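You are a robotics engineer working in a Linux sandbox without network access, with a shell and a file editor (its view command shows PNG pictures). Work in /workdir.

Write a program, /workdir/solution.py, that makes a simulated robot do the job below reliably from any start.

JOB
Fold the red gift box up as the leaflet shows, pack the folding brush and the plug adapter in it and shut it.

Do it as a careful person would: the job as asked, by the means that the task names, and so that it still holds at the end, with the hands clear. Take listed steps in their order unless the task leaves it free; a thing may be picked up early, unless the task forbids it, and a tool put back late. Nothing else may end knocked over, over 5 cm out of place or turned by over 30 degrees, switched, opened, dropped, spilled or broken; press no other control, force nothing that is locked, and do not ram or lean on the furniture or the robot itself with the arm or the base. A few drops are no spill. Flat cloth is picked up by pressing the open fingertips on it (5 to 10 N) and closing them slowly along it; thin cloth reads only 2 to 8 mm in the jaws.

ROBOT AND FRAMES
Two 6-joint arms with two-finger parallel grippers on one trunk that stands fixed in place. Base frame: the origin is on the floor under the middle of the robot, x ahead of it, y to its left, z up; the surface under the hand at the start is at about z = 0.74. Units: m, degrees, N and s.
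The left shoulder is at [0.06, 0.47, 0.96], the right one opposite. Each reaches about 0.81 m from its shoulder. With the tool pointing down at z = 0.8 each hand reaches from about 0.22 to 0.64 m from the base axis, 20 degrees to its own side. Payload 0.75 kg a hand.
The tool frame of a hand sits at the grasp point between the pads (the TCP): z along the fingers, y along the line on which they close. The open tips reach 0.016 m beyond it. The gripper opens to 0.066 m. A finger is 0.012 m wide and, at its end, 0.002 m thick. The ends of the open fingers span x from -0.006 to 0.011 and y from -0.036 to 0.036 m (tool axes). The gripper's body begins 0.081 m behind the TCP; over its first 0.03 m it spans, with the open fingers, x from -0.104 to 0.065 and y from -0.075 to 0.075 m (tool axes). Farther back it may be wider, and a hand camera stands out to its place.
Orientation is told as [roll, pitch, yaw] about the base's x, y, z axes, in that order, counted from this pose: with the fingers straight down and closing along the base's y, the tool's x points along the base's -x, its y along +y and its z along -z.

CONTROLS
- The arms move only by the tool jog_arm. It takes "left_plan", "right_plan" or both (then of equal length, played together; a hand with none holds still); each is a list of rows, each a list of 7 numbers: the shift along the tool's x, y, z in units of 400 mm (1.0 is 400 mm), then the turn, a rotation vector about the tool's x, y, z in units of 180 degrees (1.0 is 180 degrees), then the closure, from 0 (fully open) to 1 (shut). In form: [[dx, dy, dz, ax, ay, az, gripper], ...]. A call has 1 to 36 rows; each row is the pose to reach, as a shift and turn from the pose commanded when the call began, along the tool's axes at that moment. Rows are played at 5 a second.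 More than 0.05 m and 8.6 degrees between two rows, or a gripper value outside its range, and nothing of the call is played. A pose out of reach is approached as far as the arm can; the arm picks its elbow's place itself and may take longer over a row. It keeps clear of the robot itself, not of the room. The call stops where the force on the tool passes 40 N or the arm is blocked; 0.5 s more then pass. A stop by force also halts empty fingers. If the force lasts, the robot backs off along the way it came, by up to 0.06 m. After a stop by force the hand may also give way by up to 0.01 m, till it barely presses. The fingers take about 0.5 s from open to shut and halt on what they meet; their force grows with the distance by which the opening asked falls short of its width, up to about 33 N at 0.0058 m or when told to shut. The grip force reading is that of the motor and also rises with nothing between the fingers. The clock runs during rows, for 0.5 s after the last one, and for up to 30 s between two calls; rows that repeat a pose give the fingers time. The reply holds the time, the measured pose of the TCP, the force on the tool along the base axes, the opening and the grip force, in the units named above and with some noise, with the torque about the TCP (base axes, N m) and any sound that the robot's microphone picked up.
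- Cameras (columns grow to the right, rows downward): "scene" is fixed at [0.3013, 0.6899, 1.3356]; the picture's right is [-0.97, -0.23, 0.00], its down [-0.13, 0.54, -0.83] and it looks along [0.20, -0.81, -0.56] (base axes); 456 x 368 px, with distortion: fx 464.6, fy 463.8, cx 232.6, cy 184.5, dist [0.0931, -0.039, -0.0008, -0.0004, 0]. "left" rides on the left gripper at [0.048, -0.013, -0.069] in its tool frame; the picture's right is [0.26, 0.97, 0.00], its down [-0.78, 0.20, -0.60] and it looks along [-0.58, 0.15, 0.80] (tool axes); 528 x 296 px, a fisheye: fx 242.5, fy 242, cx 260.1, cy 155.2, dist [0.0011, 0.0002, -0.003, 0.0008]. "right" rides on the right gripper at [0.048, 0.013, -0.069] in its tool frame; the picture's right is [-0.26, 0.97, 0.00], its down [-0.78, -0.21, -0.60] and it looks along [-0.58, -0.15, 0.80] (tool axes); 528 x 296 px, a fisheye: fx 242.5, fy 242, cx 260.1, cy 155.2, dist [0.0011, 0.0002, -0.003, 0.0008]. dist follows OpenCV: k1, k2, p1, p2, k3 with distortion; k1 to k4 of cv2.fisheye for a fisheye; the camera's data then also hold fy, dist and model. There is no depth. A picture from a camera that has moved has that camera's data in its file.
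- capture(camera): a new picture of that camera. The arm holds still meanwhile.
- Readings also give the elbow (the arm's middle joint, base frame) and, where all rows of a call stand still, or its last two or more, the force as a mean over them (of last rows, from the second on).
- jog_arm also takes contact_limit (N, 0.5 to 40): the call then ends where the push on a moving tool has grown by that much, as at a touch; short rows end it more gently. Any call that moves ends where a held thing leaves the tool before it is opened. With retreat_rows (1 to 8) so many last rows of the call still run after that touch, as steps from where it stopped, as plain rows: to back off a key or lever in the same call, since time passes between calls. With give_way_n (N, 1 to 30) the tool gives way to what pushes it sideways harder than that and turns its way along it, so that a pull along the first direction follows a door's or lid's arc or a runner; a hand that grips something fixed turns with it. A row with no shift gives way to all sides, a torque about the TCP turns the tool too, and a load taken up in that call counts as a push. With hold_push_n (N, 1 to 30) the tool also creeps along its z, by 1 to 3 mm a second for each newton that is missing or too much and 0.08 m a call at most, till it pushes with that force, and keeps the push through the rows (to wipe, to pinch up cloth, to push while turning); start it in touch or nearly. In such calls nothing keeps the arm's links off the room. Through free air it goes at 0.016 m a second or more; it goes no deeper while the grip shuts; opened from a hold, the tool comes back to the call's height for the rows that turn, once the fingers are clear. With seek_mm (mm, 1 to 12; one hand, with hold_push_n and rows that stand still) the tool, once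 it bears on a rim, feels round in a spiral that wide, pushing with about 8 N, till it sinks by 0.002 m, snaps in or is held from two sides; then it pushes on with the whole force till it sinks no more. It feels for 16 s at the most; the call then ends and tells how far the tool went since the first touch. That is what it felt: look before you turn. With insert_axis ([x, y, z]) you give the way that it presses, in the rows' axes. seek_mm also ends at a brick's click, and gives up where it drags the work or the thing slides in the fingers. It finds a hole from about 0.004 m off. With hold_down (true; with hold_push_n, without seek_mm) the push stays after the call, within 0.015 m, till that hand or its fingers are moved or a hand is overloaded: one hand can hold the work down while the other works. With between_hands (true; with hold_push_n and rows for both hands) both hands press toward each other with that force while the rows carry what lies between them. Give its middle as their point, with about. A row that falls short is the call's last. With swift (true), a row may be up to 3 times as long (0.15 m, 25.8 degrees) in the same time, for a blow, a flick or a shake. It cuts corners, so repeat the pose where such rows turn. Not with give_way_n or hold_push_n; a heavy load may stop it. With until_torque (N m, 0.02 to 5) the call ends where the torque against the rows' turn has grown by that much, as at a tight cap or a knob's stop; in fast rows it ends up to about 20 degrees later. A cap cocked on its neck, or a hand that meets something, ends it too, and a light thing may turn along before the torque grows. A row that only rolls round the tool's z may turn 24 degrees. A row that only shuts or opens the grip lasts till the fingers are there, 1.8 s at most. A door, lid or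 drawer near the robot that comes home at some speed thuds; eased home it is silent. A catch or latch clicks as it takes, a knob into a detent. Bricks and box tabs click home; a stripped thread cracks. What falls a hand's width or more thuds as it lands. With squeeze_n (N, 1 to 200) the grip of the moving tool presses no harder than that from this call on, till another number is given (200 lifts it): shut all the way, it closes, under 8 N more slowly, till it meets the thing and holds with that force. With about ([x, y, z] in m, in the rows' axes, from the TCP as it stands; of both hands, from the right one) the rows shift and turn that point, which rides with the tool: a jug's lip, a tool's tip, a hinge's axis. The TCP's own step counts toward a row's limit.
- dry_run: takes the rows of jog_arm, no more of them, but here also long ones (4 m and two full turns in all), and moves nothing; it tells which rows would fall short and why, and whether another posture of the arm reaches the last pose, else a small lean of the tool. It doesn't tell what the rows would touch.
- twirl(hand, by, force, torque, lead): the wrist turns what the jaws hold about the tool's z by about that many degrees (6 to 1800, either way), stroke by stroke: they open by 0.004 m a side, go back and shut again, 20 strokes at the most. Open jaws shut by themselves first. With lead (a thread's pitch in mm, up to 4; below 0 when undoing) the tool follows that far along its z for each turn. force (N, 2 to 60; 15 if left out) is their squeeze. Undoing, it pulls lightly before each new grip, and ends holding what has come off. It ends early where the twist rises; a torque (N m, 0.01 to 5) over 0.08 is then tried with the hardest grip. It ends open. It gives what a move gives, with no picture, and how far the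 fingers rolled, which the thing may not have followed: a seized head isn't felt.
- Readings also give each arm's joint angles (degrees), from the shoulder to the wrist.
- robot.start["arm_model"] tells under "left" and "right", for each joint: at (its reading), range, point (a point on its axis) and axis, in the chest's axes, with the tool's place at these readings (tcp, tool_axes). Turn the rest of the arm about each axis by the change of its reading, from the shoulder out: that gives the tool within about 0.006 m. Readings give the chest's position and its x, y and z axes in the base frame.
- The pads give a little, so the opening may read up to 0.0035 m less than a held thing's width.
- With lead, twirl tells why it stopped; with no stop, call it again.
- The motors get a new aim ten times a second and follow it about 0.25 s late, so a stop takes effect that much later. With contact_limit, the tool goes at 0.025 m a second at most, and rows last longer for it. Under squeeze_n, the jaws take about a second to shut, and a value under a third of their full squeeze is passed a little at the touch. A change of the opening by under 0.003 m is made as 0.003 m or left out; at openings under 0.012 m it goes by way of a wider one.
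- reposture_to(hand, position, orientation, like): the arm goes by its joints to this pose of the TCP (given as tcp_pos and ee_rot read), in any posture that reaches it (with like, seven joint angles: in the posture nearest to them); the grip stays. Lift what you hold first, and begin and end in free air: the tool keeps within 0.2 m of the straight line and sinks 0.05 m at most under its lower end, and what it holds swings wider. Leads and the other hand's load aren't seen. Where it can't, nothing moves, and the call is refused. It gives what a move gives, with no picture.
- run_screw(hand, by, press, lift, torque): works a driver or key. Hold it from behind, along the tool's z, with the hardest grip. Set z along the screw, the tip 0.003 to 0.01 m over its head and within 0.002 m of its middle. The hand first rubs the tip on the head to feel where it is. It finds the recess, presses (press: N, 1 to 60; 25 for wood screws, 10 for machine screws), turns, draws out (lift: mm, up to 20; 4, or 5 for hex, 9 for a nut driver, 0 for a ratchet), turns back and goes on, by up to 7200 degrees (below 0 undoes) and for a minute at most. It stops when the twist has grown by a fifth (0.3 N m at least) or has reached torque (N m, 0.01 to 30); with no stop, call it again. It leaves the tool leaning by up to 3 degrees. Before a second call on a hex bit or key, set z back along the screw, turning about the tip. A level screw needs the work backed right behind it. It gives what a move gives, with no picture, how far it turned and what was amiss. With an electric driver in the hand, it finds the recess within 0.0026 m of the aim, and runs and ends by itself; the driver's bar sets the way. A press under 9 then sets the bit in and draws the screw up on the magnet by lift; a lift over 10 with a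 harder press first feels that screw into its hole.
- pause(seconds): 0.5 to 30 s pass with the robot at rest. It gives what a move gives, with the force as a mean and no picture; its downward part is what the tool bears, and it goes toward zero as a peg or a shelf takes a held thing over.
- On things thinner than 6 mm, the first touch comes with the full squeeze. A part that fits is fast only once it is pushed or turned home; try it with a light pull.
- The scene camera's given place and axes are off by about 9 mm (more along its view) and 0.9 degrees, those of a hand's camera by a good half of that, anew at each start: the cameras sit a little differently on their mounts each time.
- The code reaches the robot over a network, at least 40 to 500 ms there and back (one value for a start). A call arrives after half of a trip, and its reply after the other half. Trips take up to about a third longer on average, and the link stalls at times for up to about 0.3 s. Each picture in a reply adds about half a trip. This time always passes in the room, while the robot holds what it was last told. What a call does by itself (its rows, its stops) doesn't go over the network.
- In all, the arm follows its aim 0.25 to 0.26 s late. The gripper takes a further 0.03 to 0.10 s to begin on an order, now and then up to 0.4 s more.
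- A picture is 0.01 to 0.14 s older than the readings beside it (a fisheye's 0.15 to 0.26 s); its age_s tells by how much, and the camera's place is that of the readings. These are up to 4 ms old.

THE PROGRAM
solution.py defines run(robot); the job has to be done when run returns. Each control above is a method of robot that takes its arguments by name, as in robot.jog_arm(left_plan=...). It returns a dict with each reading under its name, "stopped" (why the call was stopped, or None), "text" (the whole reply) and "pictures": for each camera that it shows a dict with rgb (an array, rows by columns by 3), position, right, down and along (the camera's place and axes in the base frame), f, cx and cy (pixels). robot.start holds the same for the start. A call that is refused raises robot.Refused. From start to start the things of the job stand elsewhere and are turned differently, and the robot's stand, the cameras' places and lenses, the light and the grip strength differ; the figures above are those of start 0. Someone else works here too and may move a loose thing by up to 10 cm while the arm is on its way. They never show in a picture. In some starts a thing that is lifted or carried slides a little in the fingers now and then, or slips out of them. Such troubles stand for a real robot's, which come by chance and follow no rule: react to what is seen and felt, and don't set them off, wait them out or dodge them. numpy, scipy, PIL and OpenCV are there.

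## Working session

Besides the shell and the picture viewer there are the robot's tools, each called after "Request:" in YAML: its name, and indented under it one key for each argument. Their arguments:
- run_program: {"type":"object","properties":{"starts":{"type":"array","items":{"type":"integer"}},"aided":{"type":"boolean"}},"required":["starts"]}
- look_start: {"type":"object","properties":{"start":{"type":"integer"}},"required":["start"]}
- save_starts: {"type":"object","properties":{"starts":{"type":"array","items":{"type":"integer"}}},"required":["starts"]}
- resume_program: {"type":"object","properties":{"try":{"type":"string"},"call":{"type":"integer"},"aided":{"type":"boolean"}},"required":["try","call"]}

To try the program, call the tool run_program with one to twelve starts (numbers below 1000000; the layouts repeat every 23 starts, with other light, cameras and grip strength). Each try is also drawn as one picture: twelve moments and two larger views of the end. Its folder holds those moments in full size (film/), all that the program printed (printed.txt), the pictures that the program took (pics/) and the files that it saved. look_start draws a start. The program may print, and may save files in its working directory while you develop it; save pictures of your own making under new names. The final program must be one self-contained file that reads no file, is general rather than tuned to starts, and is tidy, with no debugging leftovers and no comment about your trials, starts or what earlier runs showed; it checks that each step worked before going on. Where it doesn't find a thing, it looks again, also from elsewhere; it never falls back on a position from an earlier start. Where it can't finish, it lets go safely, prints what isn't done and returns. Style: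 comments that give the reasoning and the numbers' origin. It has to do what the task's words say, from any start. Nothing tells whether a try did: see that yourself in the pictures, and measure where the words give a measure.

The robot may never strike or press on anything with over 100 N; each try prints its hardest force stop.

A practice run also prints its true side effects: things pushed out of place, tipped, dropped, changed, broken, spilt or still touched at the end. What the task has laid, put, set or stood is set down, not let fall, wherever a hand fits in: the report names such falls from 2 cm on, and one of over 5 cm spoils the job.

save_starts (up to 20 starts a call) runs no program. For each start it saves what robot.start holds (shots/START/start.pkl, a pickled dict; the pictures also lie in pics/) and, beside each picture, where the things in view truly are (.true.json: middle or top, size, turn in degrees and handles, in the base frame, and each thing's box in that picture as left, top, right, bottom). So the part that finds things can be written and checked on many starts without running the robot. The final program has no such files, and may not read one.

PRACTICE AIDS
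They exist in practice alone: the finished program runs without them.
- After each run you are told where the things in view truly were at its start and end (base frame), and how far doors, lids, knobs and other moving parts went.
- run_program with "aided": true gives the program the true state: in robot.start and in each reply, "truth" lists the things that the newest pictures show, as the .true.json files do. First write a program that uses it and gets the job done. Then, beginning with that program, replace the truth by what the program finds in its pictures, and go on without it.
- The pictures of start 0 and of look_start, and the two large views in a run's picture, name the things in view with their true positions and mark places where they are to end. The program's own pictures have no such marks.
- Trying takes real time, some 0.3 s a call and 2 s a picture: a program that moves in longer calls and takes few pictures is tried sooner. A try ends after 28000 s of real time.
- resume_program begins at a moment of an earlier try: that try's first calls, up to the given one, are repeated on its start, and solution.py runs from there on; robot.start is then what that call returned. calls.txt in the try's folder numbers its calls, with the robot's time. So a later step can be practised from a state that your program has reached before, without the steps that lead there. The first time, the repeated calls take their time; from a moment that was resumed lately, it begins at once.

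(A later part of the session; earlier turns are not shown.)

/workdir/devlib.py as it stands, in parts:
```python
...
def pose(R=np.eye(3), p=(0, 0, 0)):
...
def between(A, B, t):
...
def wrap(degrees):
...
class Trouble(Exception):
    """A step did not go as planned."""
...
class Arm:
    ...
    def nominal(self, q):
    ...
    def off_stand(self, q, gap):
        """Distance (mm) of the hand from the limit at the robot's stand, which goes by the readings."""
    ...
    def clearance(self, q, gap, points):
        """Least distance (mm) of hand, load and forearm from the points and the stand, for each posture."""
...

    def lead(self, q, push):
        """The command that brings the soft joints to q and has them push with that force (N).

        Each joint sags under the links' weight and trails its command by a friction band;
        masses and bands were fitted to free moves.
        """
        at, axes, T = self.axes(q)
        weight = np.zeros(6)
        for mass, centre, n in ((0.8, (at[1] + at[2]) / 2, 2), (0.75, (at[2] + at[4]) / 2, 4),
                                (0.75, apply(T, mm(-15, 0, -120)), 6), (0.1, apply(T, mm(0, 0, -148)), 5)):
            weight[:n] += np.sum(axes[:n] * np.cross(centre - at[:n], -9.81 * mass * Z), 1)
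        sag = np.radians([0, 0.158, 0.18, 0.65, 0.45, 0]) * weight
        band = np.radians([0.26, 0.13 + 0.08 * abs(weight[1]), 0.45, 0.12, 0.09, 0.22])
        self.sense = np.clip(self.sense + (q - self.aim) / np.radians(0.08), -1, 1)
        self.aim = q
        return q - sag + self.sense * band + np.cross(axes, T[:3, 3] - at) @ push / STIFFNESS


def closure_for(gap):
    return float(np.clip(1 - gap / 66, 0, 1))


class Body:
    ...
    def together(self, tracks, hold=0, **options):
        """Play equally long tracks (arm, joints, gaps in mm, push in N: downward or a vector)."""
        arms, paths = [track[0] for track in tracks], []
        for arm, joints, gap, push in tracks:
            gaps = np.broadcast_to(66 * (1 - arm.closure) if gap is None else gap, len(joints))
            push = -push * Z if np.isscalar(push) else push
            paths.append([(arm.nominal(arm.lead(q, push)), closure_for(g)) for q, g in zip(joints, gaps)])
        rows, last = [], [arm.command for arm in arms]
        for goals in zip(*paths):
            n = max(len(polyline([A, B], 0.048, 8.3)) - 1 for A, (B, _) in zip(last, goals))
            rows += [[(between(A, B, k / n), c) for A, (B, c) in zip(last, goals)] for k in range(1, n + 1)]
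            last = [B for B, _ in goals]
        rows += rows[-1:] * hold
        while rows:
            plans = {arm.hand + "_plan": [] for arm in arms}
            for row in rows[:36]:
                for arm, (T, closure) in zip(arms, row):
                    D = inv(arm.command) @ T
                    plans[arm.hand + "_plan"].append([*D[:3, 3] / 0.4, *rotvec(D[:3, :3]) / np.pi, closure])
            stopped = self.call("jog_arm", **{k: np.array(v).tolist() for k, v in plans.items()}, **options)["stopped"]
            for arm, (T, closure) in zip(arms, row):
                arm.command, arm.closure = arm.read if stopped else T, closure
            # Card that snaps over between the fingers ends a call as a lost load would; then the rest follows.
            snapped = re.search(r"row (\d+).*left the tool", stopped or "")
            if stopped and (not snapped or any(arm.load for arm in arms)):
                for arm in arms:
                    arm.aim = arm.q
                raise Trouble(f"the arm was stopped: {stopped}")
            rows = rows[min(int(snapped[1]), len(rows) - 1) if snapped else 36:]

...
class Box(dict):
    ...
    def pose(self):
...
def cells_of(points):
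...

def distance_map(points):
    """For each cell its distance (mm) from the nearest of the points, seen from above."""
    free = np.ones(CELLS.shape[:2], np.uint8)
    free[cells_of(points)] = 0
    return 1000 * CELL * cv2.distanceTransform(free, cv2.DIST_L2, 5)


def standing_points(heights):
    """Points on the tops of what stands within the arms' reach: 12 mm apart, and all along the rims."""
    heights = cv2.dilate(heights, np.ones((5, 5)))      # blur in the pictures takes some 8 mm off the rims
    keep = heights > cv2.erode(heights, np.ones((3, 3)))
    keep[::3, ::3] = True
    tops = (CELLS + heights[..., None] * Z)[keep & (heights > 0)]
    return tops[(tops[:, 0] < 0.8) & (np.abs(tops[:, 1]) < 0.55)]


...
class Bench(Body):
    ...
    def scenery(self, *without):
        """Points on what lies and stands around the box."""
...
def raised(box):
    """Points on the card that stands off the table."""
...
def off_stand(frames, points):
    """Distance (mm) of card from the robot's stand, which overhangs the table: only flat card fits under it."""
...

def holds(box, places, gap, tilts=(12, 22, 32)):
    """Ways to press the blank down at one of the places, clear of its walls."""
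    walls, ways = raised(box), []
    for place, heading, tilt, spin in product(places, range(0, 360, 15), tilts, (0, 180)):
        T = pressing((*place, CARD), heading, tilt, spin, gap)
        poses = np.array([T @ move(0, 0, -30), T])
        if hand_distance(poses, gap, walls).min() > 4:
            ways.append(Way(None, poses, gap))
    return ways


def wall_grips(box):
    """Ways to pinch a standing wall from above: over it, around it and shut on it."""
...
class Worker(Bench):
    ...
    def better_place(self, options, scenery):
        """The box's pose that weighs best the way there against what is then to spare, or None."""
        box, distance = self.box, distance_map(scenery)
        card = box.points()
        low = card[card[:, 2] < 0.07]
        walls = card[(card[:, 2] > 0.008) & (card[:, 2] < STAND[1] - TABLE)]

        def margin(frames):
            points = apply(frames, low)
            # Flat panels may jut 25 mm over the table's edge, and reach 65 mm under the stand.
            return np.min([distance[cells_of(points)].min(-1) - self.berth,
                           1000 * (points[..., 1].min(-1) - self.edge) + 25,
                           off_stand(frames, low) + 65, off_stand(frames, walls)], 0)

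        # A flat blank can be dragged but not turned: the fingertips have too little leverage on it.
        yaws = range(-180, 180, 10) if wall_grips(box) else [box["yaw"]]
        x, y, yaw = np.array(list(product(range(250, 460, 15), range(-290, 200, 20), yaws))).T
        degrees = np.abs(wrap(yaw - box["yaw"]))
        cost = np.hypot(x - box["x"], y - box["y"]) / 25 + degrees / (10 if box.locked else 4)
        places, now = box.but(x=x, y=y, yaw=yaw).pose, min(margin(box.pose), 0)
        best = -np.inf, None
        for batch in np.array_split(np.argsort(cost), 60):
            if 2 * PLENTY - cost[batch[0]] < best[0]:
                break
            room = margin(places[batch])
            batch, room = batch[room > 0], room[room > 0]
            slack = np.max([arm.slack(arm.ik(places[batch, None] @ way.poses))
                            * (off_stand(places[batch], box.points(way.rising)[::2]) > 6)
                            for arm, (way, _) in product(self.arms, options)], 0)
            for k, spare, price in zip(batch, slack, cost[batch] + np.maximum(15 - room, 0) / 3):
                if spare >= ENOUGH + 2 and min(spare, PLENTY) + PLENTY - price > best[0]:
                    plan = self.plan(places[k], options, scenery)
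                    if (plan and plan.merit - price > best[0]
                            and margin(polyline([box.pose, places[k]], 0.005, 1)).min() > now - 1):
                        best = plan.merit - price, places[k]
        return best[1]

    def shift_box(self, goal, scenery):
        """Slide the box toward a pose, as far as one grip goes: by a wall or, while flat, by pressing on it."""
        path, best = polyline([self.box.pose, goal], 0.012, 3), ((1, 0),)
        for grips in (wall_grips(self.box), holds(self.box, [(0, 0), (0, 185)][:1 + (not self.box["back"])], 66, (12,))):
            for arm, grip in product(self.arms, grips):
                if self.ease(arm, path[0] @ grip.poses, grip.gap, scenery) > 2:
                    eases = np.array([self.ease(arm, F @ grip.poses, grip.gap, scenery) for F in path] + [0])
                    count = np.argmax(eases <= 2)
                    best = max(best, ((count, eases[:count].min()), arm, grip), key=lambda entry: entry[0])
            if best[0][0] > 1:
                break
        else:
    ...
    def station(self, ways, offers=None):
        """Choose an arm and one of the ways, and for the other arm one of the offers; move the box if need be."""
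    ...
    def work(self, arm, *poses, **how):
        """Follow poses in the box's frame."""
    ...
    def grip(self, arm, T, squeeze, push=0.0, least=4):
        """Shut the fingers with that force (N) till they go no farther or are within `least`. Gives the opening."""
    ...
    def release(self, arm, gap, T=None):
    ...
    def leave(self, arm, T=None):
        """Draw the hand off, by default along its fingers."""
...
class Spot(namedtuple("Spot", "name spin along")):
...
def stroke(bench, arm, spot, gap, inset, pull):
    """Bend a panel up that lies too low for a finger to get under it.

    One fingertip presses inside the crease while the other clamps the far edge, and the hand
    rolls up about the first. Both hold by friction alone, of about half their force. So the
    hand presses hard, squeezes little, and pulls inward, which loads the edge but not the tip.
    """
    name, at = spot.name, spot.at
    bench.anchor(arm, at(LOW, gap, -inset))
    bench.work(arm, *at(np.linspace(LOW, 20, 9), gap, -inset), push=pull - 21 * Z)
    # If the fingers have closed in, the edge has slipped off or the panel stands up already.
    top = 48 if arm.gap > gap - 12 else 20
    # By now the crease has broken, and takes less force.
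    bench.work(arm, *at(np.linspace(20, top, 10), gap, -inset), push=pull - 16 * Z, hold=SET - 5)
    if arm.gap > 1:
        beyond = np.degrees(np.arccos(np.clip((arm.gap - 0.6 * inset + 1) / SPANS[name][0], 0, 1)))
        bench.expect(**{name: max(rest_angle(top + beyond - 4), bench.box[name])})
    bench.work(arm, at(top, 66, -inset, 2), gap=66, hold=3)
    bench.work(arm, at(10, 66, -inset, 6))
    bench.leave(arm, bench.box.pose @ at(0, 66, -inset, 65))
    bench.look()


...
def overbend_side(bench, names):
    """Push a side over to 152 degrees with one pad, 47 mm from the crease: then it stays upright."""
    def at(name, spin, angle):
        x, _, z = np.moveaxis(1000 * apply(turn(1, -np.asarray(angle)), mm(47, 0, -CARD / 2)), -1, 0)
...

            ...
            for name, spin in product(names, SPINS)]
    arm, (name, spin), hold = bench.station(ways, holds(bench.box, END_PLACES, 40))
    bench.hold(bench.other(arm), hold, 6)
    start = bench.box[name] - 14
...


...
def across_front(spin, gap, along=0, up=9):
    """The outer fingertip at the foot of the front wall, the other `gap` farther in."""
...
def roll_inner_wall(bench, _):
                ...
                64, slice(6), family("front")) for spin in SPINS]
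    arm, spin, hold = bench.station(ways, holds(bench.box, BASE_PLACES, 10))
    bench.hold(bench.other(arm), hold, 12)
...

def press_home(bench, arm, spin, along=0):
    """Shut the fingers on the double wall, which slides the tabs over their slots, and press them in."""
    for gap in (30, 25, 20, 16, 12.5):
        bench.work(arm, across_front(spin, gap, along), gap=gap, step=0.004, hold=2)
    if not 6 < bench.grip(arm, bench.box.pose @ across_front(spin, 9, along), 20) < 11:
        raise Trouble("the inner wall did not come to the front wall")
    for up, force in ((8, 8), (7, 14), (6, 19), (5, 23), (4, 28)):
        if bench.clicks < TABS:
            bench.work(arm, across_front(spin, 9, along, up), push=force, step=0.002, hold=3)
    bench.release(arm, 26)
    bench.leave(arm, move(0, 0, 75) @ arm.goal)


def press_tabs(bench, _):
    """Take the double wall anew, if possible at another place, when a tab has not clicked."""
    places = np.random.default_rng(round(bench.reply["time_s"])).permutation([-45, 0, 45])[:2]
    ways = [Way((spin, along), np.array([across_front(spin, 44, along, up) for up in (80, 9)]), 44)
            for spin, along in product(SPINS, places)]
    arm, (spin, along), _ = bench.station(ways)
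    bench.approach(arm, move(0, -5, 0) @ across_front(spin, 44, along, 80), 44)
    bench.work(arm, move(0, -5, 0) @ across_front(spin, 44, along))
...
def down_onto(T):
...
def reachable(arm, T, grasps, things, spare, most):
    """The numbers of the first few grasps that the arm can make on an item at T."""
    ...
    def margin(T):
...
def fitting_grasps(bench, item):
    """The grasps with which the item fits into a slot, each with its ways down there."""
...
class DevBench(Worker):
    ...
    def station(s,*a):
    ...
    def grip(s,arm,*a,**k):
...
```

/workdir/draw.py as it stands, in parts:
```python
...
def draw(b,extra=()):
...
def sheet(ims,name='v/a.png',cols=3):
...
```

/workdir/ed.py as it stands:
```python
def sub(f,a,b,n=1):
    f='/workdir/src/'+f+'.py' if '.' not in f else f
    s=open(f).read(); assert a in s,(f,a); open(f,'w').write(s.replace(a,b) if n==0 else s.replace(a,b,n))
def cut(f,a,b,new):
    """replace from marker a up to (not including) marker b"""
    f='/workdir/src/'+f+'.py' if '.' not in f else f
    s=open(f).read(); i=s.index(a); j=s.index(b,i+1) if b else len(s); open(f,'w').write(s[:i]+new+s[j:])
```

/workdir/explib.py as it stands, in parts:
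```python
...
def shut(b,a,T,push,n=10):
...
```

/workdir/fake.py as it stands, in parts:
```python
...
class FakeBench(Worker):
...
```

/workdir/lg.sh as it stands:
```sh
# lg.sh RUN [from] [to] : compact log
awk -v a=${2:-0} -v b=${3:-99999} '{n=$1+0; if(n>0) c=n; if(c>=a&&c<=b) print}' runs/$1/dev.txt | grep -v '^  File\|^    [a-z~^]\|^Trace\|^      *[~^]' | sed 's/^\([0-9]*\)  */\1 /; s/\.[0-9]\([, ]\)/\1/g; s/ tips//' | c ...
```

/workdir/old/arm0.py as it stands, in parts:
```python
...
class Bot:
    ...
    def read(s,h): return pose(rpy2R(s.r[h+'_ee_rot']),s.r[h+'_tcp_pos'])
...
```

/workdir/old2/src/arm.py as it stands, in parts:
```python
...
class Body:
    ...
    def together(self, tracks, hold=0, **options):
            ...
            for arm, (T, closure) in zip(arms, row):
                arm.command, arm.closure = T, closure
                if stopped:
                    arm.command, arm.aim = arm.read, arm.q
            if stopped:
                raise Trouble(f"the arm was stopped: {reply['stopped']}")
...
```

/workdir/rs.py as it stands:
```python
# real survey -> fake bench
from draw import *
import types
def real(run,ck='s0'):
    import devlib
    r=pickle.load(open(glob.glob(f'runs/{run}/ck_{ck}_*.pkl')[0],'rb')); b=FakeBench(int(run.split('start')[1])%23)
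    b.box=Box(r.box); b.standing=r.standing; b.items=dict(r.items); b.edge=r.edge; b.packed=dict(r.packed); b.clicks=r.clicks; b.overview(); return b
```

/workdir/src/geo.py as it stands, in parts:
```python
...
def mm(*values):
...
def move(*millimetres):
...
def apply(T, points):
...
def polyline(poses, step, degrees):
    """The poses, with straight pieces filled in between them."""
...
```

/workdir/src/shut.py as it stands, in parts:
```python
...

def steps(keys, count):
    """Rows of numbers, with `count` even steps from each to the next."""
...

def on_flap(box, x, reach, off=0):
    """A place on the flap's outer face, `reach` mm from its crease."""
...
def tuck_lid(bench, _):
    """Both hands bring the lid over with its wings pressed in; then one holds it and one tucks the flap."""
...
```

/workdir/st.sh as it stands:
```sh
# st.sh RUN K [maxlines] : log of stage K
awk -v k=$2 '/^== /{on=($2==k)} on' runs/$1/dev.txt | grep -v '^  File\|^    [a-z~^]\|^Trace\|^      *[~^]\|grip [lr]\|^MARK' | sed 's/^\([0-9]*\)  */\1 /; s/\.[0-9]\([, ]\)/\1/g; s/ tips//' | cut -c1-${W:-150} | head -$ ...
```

View /workdir/v/a.png

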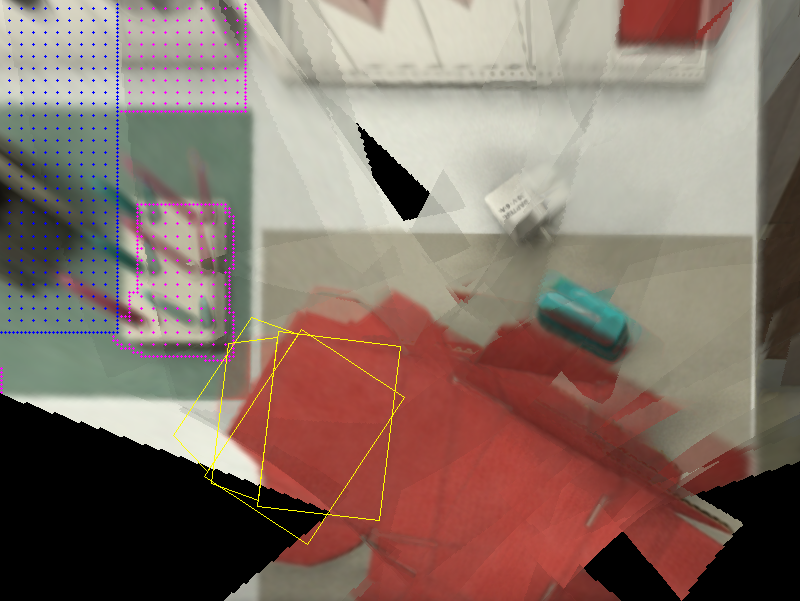

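```bash
cd /workdir; cat > e.py <<'E'
from ed import *
cut('room','def distance_map','def standing_points','''def distance_map(points):
    """For each cell its distance (mm, below 0 inside) from what the points cover, seen from above."""
    taken = np.zeros(CELLS.shape[:2], np.uint8)
    taken[cells_of(points)] = 1
    taken = cv2.morphologyEx(taken, cv2.MORPH_CLOSE, np.ones((5, 5)))
    outside, inside = (cv2.distanceTransform(mask, cv2.DIST_L2, 5) for mask in (1 - taken, taken))
    return 1000 * CELL * (outside - np.maximum(inside - 1, 0))


''')
sub('station','''        def margin(frames):
            points = apply(frames, low)
            # Flat panels may jut 25 mm over the table's edge, and reach 65 mm under the stand.
            return np.min([distance[cells_of(points)].min(-1) - self.berth,
                           1000 * (points[..., 1].min(-1) - self.edge) + 25,
                           off_stand(frames, low) + 65, off_stand(frames, walls)], 0)
''','''        def margins(frames):
            points = apply(frames, low)
            # Flat panels may jut 25 mm over the table's edge, and reach 65 mm under the stand.
            return np.stack([distance[cells_of(points)].min(-1) - self.berth,
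                             1000 * (points[..., 1].min(-1) - self.edge) + 25,
                             off_stand(frames, low) + 65, off_stand(frames, walls)], -1)
''')
sub('station','min(margin(box.pose), 0)','np.minimum(margins(box.pose), 0)')
sub('station','room = margin(places[batch])','room = margins(places[batch]).min(-1)')
sub('station','and margin(polyline([box.pose, places[k]], 0.005, 1)).min() > now - 1):','and np.all(margins(polyline([box.pose, places[k]], 0.005, 1)) > now - 1)):')
# command after a stop
cut('arm','    def lead(self','def closure_for','''    def play_of(self, q):
        """How far each joint sags under the links' weight, and the friction band by which it trails.

        Masses and bands were fitted to free moves.
        """
        at, axes, T = self.axes(q)
        weight = np.zeros(6)
        for mass, centre, n in ((0.8, (at[1] + at[2]) / 2, 2), (0.75, (at[2] + at[4]) / 2, 4),
                                (0.75, apply(T, mm(-15, 0, -120)), 6), (0.1, apply(T, mm(0, 0, -148)), 5)):
            weight[:n] += np.sum(axes[:n] * np.cross(centre - at[:n], -9.81 * mass * Z), 1)
        return (np.radians([0, 0.158, 0.18, 0.65, 0.45, 0]) * weight,
                np.radians([0.26, 0.13 + 0.08 * abs(weight[1]), 0.45, 0.12, 0.09, 0.22]))

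    def lead(self, q, push):
        """The command that brings the soft joints to q and has them push with that force (N)."""
        at, axes, T = self.axes(q)
        sag, band = self.play_of(q)
        self.sense = np.clip(self.sense + (q - self.aim) / np.radians(0.08), -1, 1)
        self.aim = q
        return q - sag + self.sense * band + np.cross(axes, T[:3, 3] - at) @ push / STIFFNESS

    def note_stop(self):
        """A stop makes the measured pose the command; by the time of the reading, the arm has sagged from it."""
        sag, band = self.play_of(self.q)
        self.command = self.nominal(self.q - sag + np.clip(sag, -band, band))


''')
sub('arm','''                arm.command, arm.closure = arm.read if stopped else T, closure
''','''                arm.command, arm.closure = T, closure
                if stopped:
                    arm.note_stop()
''')
# stroke's release
sub('fold','''    bench.work(arm, at(top, 66, -inset, 2), gap=66, hold=3)
''','''    # The fingers open faster than the arm rises, so it stops pressing first.
    bench.work(arm, at(top, gap, -inset, 2), gap=min(arm.gap + 3, 66), hold=2)
    bench.work(arm, at(top, 66, -inset, 3), gap=66, hold=3)
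''')
cut('fold','def press_home','def press_tabs','''def press_home(bench, arm, spin, along=0):
    """Shut the fingers on the double wall, which slides the tabs over their slots, and press them in."""
    for gap in (30, 25, 20, 16, 12.5):
        bench.work(arm, across_front(spin, gap, along), gap=gap, step=0.004, hold=2)
    # The tabs scrape over the floor, which takes the whole squeeze; easing it lets the wall slip up the pad.
    for _ in range(4):
        if bench.grip(arm, bench.box.pose @ across_front(spin, 9, along), 40, least=10) < 11:
            break
        bench.go(arm, arm.goal, gap=arm.gap + 4, hold=2)
    if not 6 < arm.gap < 11:
        raise Trouble("the inner wall did not come to the front wall")
    for up, force in ((8, 8), (7, 14), (6, 19), (5, 23), (4, 27)):
        if bench.clicks < TABS:
            bench.work(arm, across_front(spin, 9, along, up), push=force, step=0.002, hold=3)
    bench.work(arm, across_front(spin, 9, along), hold=2)
    bench.release(arm, 26)
    bench.leave(arm, move(0, 0, 75) @ arm.goal)


''')
sub('station','def holds(box, places, gap, tilts=(12, 22, 32)):\n    """Ways to press the blank down at one of the places, clear of its walls."""\n    walls, ways = raised(box), []',
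 'def holds(boxes, places, gap, tilts=(12, 22, 32)):\n    """Ways to press the blank down at one of the places, clear of its walls in each of these states."""\n    walls, ways = np.vstack([raised(box) for box in boxes]), []')
sub('station','holds(self.box, [(0, 0)','holds([self.box], [(0, 0)')
sub('fold','holds(bench.box, END_PLACES, 40)','holds([bench.box], END_PLACES, 40)',0)
sub('fold','''    arm, spin, hold = bench.station(ways, holds(bench.box, BASE_PLACES, 10))''','''    states = [bench.box.but(front=front, rim=rim, inner=inner + 5) for front, rim, inner, *_ in steps(keys[1:4], 2)]
    arm, spin, hold = bench.station(ways, holds(states, BASE_PLACES, 10))''')
sub('fold','holds(bench.box, BASE_PLACES, 10)','holds([bench.box], BASE_PLACES, 10)')
s=open('src/shut.py').read(); i=s.index('def steps'); j=s.index('def on_flap'); blk=s[i:j]
open('src/shut.py','w').write(s[:i]+s[j:]); g=open('src/geo.py').read(); open('src/geo.py','w').write(g.rstrip('\n')+'\n\n\n'+blk.rstrip('\n')+'\n')
E
python3 e.py; tail -45 src/geo.py; grep -n "self.read\|\.read" src/*.py | cut -c1-120
cat > t1.py <<'E'
from rs import *
b=real('088_start7','s10'); print(b.box, b.berth)
sheet([draw(b)])
try: tuck_lid(b,0)
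except Trouble as e: print(e)
print(b.out)
E
python3 t1.py; sh lg.sh 088_start7 | grep 'shifted\|^==' | cut -c1-60
```

```text
def polyline(poses, step, degrees):
    """The poses, with straight pieces filled in between them."""
    out = [poses[0]]
    for A, B in zip(poses, poses[1:]):
        d, a = apart(A, B)
        n = int(max(1, np.ceil(d / step), np.ceil(a / degrees)))
        out += [between(A, B, k / n) for k in range(1, n + 1)]
    return np.array(out)


def wrap(degrees):
    return (degrees + 180) % 360 - 180


def camera_pose(pic):
    u, _, vt = np.linalg.svd(np.array([pic["right"], pic["down"], pic["along"]], float).T)
    return pose(u @ vt, pic["position"])


def project(pic, points):
    """Pixels of points given in the camera's frame."""
    k = pic["dist"]
    x, y, z = np.moveaxis(np.asarray(points, float), -1, 0)
    if pic["model"] == "fisheye":
        r = np.hypot(x, y) + 1e-12
        t = np.minimum(np.arctan2(r, z), 1.7)
        d = t * np.polyval([k[3], k[2], k[1], k[0], 1], t * t) / r
        u, v = x * d, y * d
    else:
        x, y = x / np.maximum(z, 1e-3), y / np.maximum(z, 1e-3)
        r2 = np.minimum(x * x + y * y, 1.5)
        d = np.polyval([k[4], k[1], k[0], 1], r2)
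        u = x * d + 2 * k[2] * x * y + k[3] * (r2 + 2 * x * x)
        v = y * d + k[2] * (r2 + 2 * y * y) + 2 * k[3] * x * y
    return np.stack([pic["f"] * u + pic["cx"], pic["fy"] * v + pic["cy"]], -1)


def sample(image, uv):
    uv = uv.astype(np.float32)
    return cv2.remap(image, uv[..., 0], uv[..., 1], cv2.INTER_LINEAR, borderMode=cv2.BORDER_REPLICATE)


def steps(keys, count):
    """Rows of numbers, with `count` even steps from each to the next."""
    return np.vstack([np.linspace(a, b, count + 1)[1:] for a, b in zip(keys, keys[1:])])
src/arm.py:31:        self.mount = inv(self.read) @ camera_pose(start["pictures"][hand])
src/arm.py:32:        self.command = self.read      # the pose last commanded
src/arm.py:41:        self.read = pose(R, reply[self.hand + "_tcp_pos"]) @ DOWN
src/arm.py:43:        self.q = self.refine(q, self.read)
{'x': np.float64(293.4643515521596), 'y': np.float64(73.57792461257469), 'yaw': np.float64(-161.0720538752664), 'right_side': np.float64(88.20390456916554), 'left_side': np.float64(89.87475067954374), 'left_front_ear': np.float64(88.89742761325755), 'left_back_ear': np.float64(87.37747594336108), 'right_front_ear': np.float64(90.00331202795203), 'right_back_ear': np.float64(88.04279794555819), 'front': np.float64(88.41748349354296), 'rim': 82, 'inner': 98, 'left_wing': np.float64(59.2881961874685), 'right_wing': np.float64(70.62819593572583), 'flap': np.float64(51.846216356199115), 'back': np.float64(29.286764039233084), 'lid': np.float64(14.389788605709876)} 4
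the box cannot be got to where the next step is within reach
[]
== 0 raise the sides
118 shifted (293 -69 -29.9)  | err -2 -3 -0 
187 shifted (337 -64 -9.8) RS=68 | err -3 -4 -0 
213 shifted (331 -54 -13.5) RS=68 | err -3 -4 -0 
254 shifted (372 -88 -40.3) RS=71 | err -3 -4 -0 
== 1 set the sides upright
== 2 fold the ears in
437 shifted (361 -88 -50.0) RBE=-13 | err -3 -4 -0 
== 3 crease the front wall
474 shifted (445 -13 -70.0)  | err -1 -6 -0 
== 4 raise it and roll the inner wall over
523 shifted (356 139 -143.7) front=21 | err 0 -6 -0 
539 shifted (343 151 -155.0) front=20 | err -1 -5 -0 
== 5 press its tabs home
== 6 raise the lid's wings
620 shifted (311 150 -179.7)  | err -1 -5 -0 
686 shifted (325 110 -161.1) LW=75 | err -1 -5 -0 
== 7 raise the flap and the back wall
737 shifted (297 71 -160.7) RW=70 LW=75 | err -1 -5 -0 
== 8 pack the brush and the adapter
== 9 crease the lid
== 10 tuck the wings and the flap in
```

```bash
cd /workdir; sh lg.sh 088_start7 735 860 | grep -v 'grip [lr]\|glance\|anchor\|find' | tail -42 | cut -c1-140
```

```text
789 look 0.004 0.004 (293 74 -161.1) back=30 lid=14 flap=52 RW=71 LW=60 | err -1 -4 -1 
MARK s8 789 pics 143 wall 684 cpu 63 sim 1558
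== 8 pack the brush and the adapter
792 station R 
796 r off 0,-1,-0 -65,317,3 -97,375,3 F 1,1,2 gap 66 (294 78 -160.1) back=31 lid=12 flap=52 RW=73 LW=59
797 r off 1,-0,-2 -71,329,2 -90,364,2 F 1,-0,2 gap 40 (294 78 -160.1) back=31 lid=12 flap=52 RW=73 LW=59
798 r off 1,-0,-2 -71,329,2 -90,364,2 F 0,-0,3 gap 40 (294 78 -160.1) back=31 lid=12 flap=52 RW=73 LW=59
799 r off -0,-0,-1 -72,329,23 -91,364,23 F -2,-1,-4 gap 40 (294 78 -160.1) back=31 lid=12 flap=52 RW=73 LW=59
800 r off 1,0,-1 -71,329,113 -91,364,113 F -1,-1,-3 gap 40 (294 78 -160.1) back=31 lid=12 flap=52 RW=73 LW=59
801 r off -0,-0,-1 2,54,86 1,14,85 F -1,-0,2 gap 40 (294 78 -160.1) back=31 lid=12 flap~52 RW=73 LW~59
803 r off 1,1,-1 3,62,6 3,22,6 F -0,-1,2 gap 40 (294 78 -160.1) back=31 lid=12 flap~52 RW=73 LW~59
804 r off 1,2,-5 4,67,2 3,20,1 F -1,-1,2 gap 47 (294 78 -160.1) back=31 lid=12 flap~52 RW=73 LW~59
805 r off -1,1,-0 1,66,86 1,19,86 F -1,-1,-4 gap 47 (294 78 -160.1) back=31 lid=12 flap~52 RW=73 LW~59
816 look 0.004 0.004 (293 74 -161.0) back=30 lid=14 flap=52 RW=71 LW=60 | err -1 -4 -1 
823 look 0.004 0.004 (293 73 -161.1) back=30 lid=14 flap=52 RW=71 LW=60 | err -1 -5 -1 
826 station R 
830 r off 1,1,-1 -192,325,4 -213,387,4 F 3,1,1 gap 66 (294 78 -160.1) back~31 lid=12 flap=52 RW~73 LW=59
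831 r off 2,1,-3 -196,338,2 -207,374,2 F 4,0,2 gap 37 (294 78 -160.1) back~31 lid=12 flap=52 RW~73 LW=59
832 r off 2,1,-3 -196,338,2 -207,374,2 F 6,1,2 gap 37 (294 78 -160.1) back~31 lid=12 flap=52 RW~73 LW=59
833 r off 1,1,-3 -197,339,22 -208,375,22 F -1,-1,-4 gap 37 (294 78 -160.1) back~31 lid=12 flap=52 RW~73 LW=59
834 r off 3,1,-12 -26,-25,80 -26,11,76 F -3,-3,-0 gap 37 (294 78 -160.1) back=31 lid=12 flap~52 RW~73 LW=59
836 r off -0,0,-1 -29,-29,12 -29,7,7 F 6,8,1 gap 37 (294 78 -160.1) back=31 lid=12 flap~52 RW~73 LW=59
837 r off -2,-0,-0 -31,-33,13 -30,9,7 F 3,4,2 gap 43 (294 78 -160.1) back=31 lid=12 flap~52 RW~73 LW=59
838 r off 0,-1,1 -29,-33,94 -29,8,88 F -2,-1,-4 gap 43 (294 78 -160.1) back=31 lid=12 flap~52 RW~73 LW=59
847 look 0.004 0.004 (293 74 -161.1) back=29 lid=14 flap=52 RW=71 LW=59 | err -0 -5 -1 
MARK s9 847 pics 156 wall 719 cpu 67 sim 1656
== 9 crease the lid
MARK s10 847 pics 156 wall 719 cpu 67 sim 1656
== 10 tuck the wings and the flap in
Starting the step over: the box cannot be got to where the next step is within reach.
849 look 0.004 0.004 (293 74 -161.0) back=29 lid=14 flap=52 RW=71 LW=59 | err -0 -4 -1 
Starting the step over: the box cannot be got to where the next step is within reach.
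851 look 0.004 0.004 (294 74 -161.1) back=29 lid=15 flap=52 RW=71 LW=60 | err -0 -5 -1 
Starting the step over: the box cannot be got to where the next step is within reach.
853 look 0.004 0.004 (293 74 -161.1) back=29 lid=14 flap=52 RW=71 LW=59 | err -0 -4 -1 
Starting the step over: the box cannot be got to where the next step is within reach.
855 look 0.004 0.004 (293 74 -161.1) back=29 lid=14 flap=51 RW=71 LW=59 | err -1 -4 -1 
Starting the step over: the box cannot be got to where the next step is within reach.
857 look 0.004 0.004 (293 74 -161.1) back=29 lid=15 flap=51 RW=71 LW=59 | err -0 -4 -1 
Starting the step over: the box cannot be got to where the next step is within reach.
859 look 0.004 0.004 (293 74 -161.1) back=29 lid=15 flap=51 RW=71 LW=60 | err -0 -4 -1 
devlib.Trouble: it did not work with: flap
```

View /workdir/v/a.png

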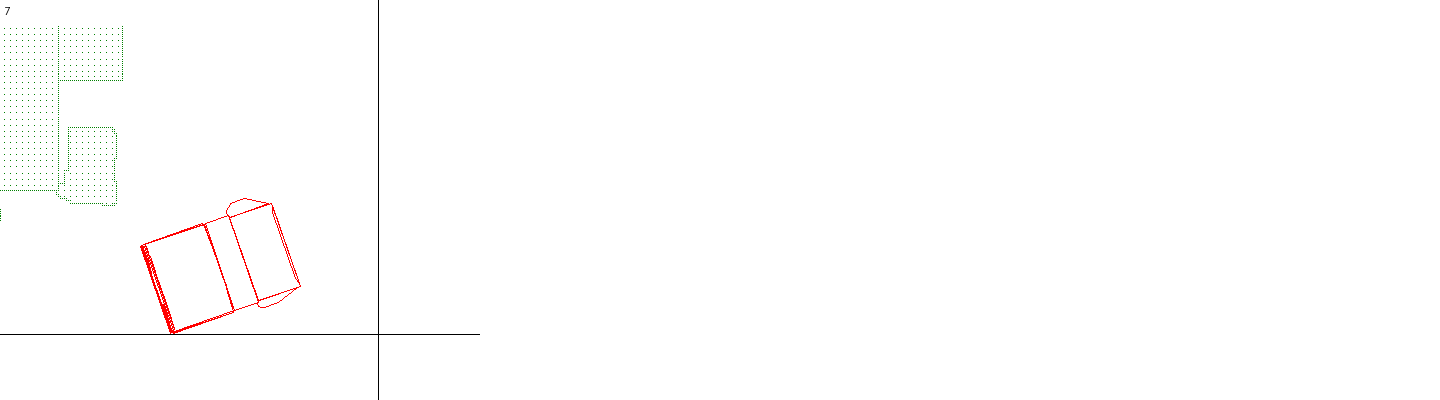

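```bash
cd /workdir; for r in 088_start7 088_start9 088_start10 088_start12 086_start0 086_start1 086_start3; do echo $r; W=130 sh st.sh $r 7 200 | tail -11 | head -10 | grep -v 'glance' | sed 's/RW[=~][0-9]* //' | sed -n '2,6p'; done
```

```text
088_start7
769 anchor -0 1  err -2 -4 -0 flap-60
773 l off -1,0,1 -22,-1,5 -22,8,5 F -1,0,2 gap 9 (294 77 -159.5) flap=89 LW~73
774 l off -1,0,-0 -22,-1,5 -22,8,5 F -2,1,15 gap 9 (294 77 -159.5) flap=89 LW~73
776 r off -3,10,-5 17,65,179 17,68,179 F 11,14,-2 gap 2 (295 79 -159.9) back=72 lid=27 flap=-5 LW~73
778 r off 2,-5,-1 20,198,122 20,200,124 F 4,3,-0 gap 2 (295 77 -160.3) back=34 lid=13 flap=91 LW~73
088_start9
623 anchor -0 0  err -7 1 -0 flap-13
627 r off 1,-1,0 -26,13,5 -36,13,5 F -1,-4,3 gap 9 (331 -77 -20.6) flap=90 LW=77
628 r off 0,-1,-1 -27,13,4 -36,13,4 F 0,-3,7 gap 9 (331 -77 -20.6) flap=90 LW=77
630 l off -1,-1,-2 -23,51,182 -23,49,182 F -10,8,-3 gap 2 (331 -76 -20.6) back=90 lid=7 flap=-6 LW=77
632 l off -1,-4,0 -22,196,126 -22,195,124 F -6,5,1 gap 2 (331 -76 -20.4) back=41 lid=2 flap=96 LW=77
088_start10
665 anchor 0 -1  err 7 -1 -0 flap-13
669 r off -0,0,0 -13,-1,5 -23,-1,5 F -3,-4,2 gap 9 (297 -18 1.2) flap=90 LW=72
670 r off -1,0,-1 -13,-1,4 -23,-1,4 F 0,-1,7 gap 9 (297 -18 1.2) flap=90 LW=72
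672 l off -1,1,-2 -8,52,181 -8,49,181 F -4,8,-3 gap 2 (297 -17 1.1) back=90 lid=6 flap=-5 LW=72
674 l off -1,-3,-1 -7,196,125 -7,195,123 F -2,4,0 gap 2 (296 -17 1.4) back=41 lid=2 flap=96 LW=72
088_start12
668 anchor -1 0  err -13 2 -0 LBE+4 flap-29
672 r off 1,0,0 -9,2,5 -14,-5,5 F -1,-5,2 gap 9 (299 -69 -19.0) flap=90 LW=70
673 r off 1,0,-0 -9,2,5 -14,-5,5 F -1,-4,9 gap 9 (299 -69 -19.0) flap=90 LW=70
675 l off -0,1,-3 -26,52,181 -26,50,181 F -7,8,-4 gap 2 (298 -68 -18.4) back=90 lid=6 flap=-5 LW~70
677 l off -2,-4,0 -26,194,126 -27,193,124 F -6,5,1 gap 2 (298 -67 -18.6) back=42 lid=2 flap=95 LW~70
086_start0
768 anchor -0 0  err -4 2 -0 LW-4 LBE+4 flap-5
772 r off 0,-1,0 -24,17,5 -34,15,5 F -3,-5,2 gap 10 (295 -10 0.6) flap=90 LW=76
773 r off 0,-1,-0 -24,18,5 -33,15,5 F -2,-6,11 gap 10 (295 -10 0.6) flap=90 LW=76
775 l off 0,2,-4 -18,56,180 -18,54,180 F -3,7,-4 gap 2 (295 -8 0.8) back=90 lid=6 flap=-4 LW=76
777 l off -1,-3,-0 -18,198,125 -18,197,123 F -2,4,1 gap 2 (295 -7 1.0) back=42 lid=2 flap=96 LW=76
086_start1
505 anchor 0 -2  err 0 1 -0 flap-58
509 r off 1,-1,1 -19,17,5 -27,13,5 F -2,-6,2 gap 9 (341 -16 -13.6) flap=88 LW=73
510 r off 1,-0,0 -19,17,5 -28,13,5 F 0,-3,8 gap 9 (341 -16 -13.6) flap=88 LW=73
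512 l off -0,2,-2 -15,55,182 -15,53,182 F -7,7,-2 gap 2 (341 -15 -13.7) back=90 lid=7 flap=-5 LW~73
514 l off -0,-3,-0 -13,198,125 -13,197,124 F -4,4,1 gap 2 (341 -14 -13.7) back=41 lid=3 flap=96 LW=73
086_start3
545 anchor -0 -2  err 1 -2 0 flap-60
549 r off 0,-0,1 -18,14,6 -27,12,6 F 0,-5,3 gap 9 (303 -27 -33.2) flap=88 LW=72
550 r off 0,-0,-0 -18,14,5 -27,12,5 F 1,-4,10 gap 9 (303 -27 -33.2) flap=88 LW=72
552 l off -2,1,-2 -15,53,181 -15,50,181 F -10,6,-3 gap 2 (303 -26 -33.4) back=90 lid=6 flap=-5 LW=72
554 l off 0,-4,-0 -15,196,126 -15,194,124 F -3,1,1 gap 2 (303 -26 -33.5) back=41 lid=3 flap=95 LW=72
```

```bash
cd /workdir; cat > e.py <<'E'
from ed import *
cut('station','        # A flat blank can be dragged','    def shift_box','''        def free(start, end):
            return np.all(margins(polyline([start, end], 0.005, 1)) > now - 1)

        def cost_from(place):
            return np.hypot(x - place["x"], y - place["y"]) / 25 + np.abs(wrap(yaw - place["yaw"])) / (10 if box.locked else 4)

        # A flat blank can be dragged but not turned: the fingertips have too little leverage on it.
        yaws = range(-180, 180, 10) if wall_grips(box) else [box["yaw"]]
        x, y, yaw = np.array(list(product(range(250, 460, 15), range(-290, 200, 20), yaws))).T
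        places, cost, now = box.but(x=x, y=y, yaw=yaw).pose, cost_from(box), np.minimum(margins(box.pose), 0)
        room, best, blocked = np.zeros(len(places)), (-np.inf, None), (-np.inf, None)
        for batch in np.array_split(np.argsort(cost), 60):
            if 2 * PLENTY - cost[batch[0]] < best[0]:
                break
            room[batch] = margins(places[batch]).min(-1)
            batch = batch[room[batch] > 0]
            slack = np.max([arm.slack(arm.ik(places[batch, None] @ way.poses))
                            * (off_stand(places[batch], box.points(way.rising)[::2]) > 6)
                            for arm, (way, _) in product(self.arms, options)], 0)
            for k, spare, price in zip(batch, slack, cost[batch] + np.maximum(15 - room[batch], 0) / 3):
                if spare >= ENOUGH + 2 and min(spare, PLENTY) + PLENTY - price > best[0]:
                    plan = self.plan(places[k], options, scenery)
                    if plan and plan.merit - price > best[0] and free(box.pose, places[k]):
                        best = plan.merit - price, places[k]
                    elif plan and plan.merit - price > blocked[0]:
                        blocked = plan.merit - price, places[k]
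        if best[1] is None and blocked[1] is not None:
            # There is no straight way, so the box goes by a roomy place between.
            detours = np.argsort(cost + cost_from(box.at(blocked[1])) - np.minimum(room, 20) / 4)
            return next((via for via in places[detours[room[detours] > 0][:600]]
                         if free(via, blocked[1]) and free(box.pose, via)), None)
        return best[1]

''')
sub('fold','''    arm, spot, hold = bench.station(ways, holds([bench.box], BASE_PLACES, 10))
    stand_up''','''    states = [bench.box.but(back=back, lid=8, flap=0) for back in (0, 70, 82, 94)]
    arm, spot, hold = bench.station(ways, holds(states, BASE_PLACES, 10))
    stand_up''')
sub('station','The box\'s pose that weighs best the way there against what is then to spare, or None.','Where to slide the box next, weighing the way there against what is then to spare; or None.')
E
python3 e.py; cat > t1.py <<'E'
from rs import *
b=real('088_start7','s10'); t=time.time()
try: tuck_lid(b,0)
except Trouble as e: print(e)
print(b.out,time.time()-t)
b=real('088_start7','s10'); b.box=b.box.but(back=41); t=time.time()
try: tuck_lid(b,0)
except Trouble as e: print(e)
print(b.out,time.time()-t)
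b=real('088_start9','s8'); print(b.items[BRUSH.name][:2,3],b.box.pose[:2,3]); sheet([draw(b)])
T=b.items[BRUSH.name]; things=np.vstack([b.scenery(BRUSH),apply(b.box.pose,b.box.points())])
for arm in b.arms:
    J=arm.ik(down_onto(T@FAR_GRASPS)); s=arm.slack(J); k=np.flatnonzero(s>0)
    print(arm.hand,len(k),s.max(),[round(arm.clearance(J[i],66,things).min()) for i in k[:40]], len(reachable(arm,T,NEAT_GRASPS,things,6,99)))
print(len(fitting_grasps(b,BRUSH)))
E
python3 t1.py
```

```text
['(415,10,170)', '(415,10,90)', 'L'] 5.215741157531738
['(400,70,80)', 'L'] 3.7363765239715576
[0.6 0. ] [ 0.3 -0.1]
left 29 16.50024494379995 [-22, -25, -10, -18, -25, -22, -26, -28, -32, -33, -28, -21, -25, -35, -18, -32, -33, -35, -37, 0, -19, -38, -15, -20, -42, -30, -34, -38, -41] 0
right 0 -8.126468592715176 [] 0
36
```

View /workdir/v/a.png

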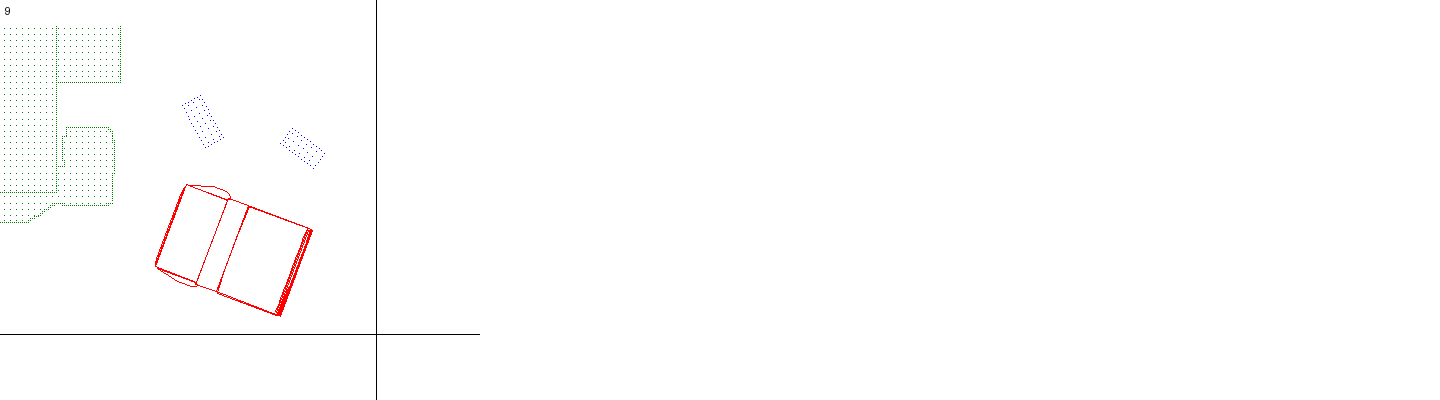

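```bash
cd /workdir; cat > t1.py <<'E'
from rs import *
for n in range(23):
    b=FakeBench(n)
    for it in ITEMS:
        T=b.items[it.name]; things=b.scenery(it); out=[]
        for arm in b.arms:
            J=arm.ik(down_onto(T@FAR_GRASPS)); s=arm.slack(J); k=np.flatnonzero(s>3)
            out.append((len(k),len(reachable(arm,T,FAR_GRASPS,things,3,999)),len(reachable(arm,T,NEAT_GRASPS,things,6,99))))
        if out[0][2]+out[1][2]<3: print(n,it.name[:4],(T[:2,3]*1000).round(),round(np.degrees(np.arctan2(T[1,0],T[0,0]))),out)
E
python3 t1.py
```

```text
1 plug [649. 153.] 46 [(51, 51, 0), (0, 0, 0)]
4 plug [570. -73.] 113 [(0, 0, 0), (137, 137, 0)]
5 fold [682. 152.] -130 [(5, 0, 0), (0, 0, 0)]
6 fold [651. 102.] 150 [(155, 154, 0), (0, 0, 0)]
9 fold [612.  48.] 28 [(21, 21, 0), (0, 0, 0)]
10 fold [582.  61.] 111 [(252, 23, 0), (0, 0, 0)]
14 fold [579. -13.] -112 [(4, 4, 0), (136, 136, 1)]
14 plug [ 656. -227.] 114 [(0, 0, 0), (128, 128, 0)]
15 plug [619. -46.] -1 [(0, 0, 0), (67, 67, 0)]
16 fold [603.  85.] 20 [(139, 101, 0), (0, 0, 0)]
17 fold [616. 161.] 63 [(184, 151, 0), (0, 0, 0)]
18 fold [553.  26.] 32 [(61, 54, 0), (133, 120, 0)]
18 plug [563. -77.] -41 [(0, 0, 0), (186, 186, 0)]
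19 fold [594.  51.] 10 [(119, 118, 0), (0, 0, 0)]
19 plug [ 695. -229.] -102 [(0, 0, 0), (83, 83, 0)]
22 fold [660. 152.] 73 [(22, 14, 0), (0, 0, 0)]
22 plug [ 613. -164.] -68 [(0, 0, 0), (218, 218, 0)]
```

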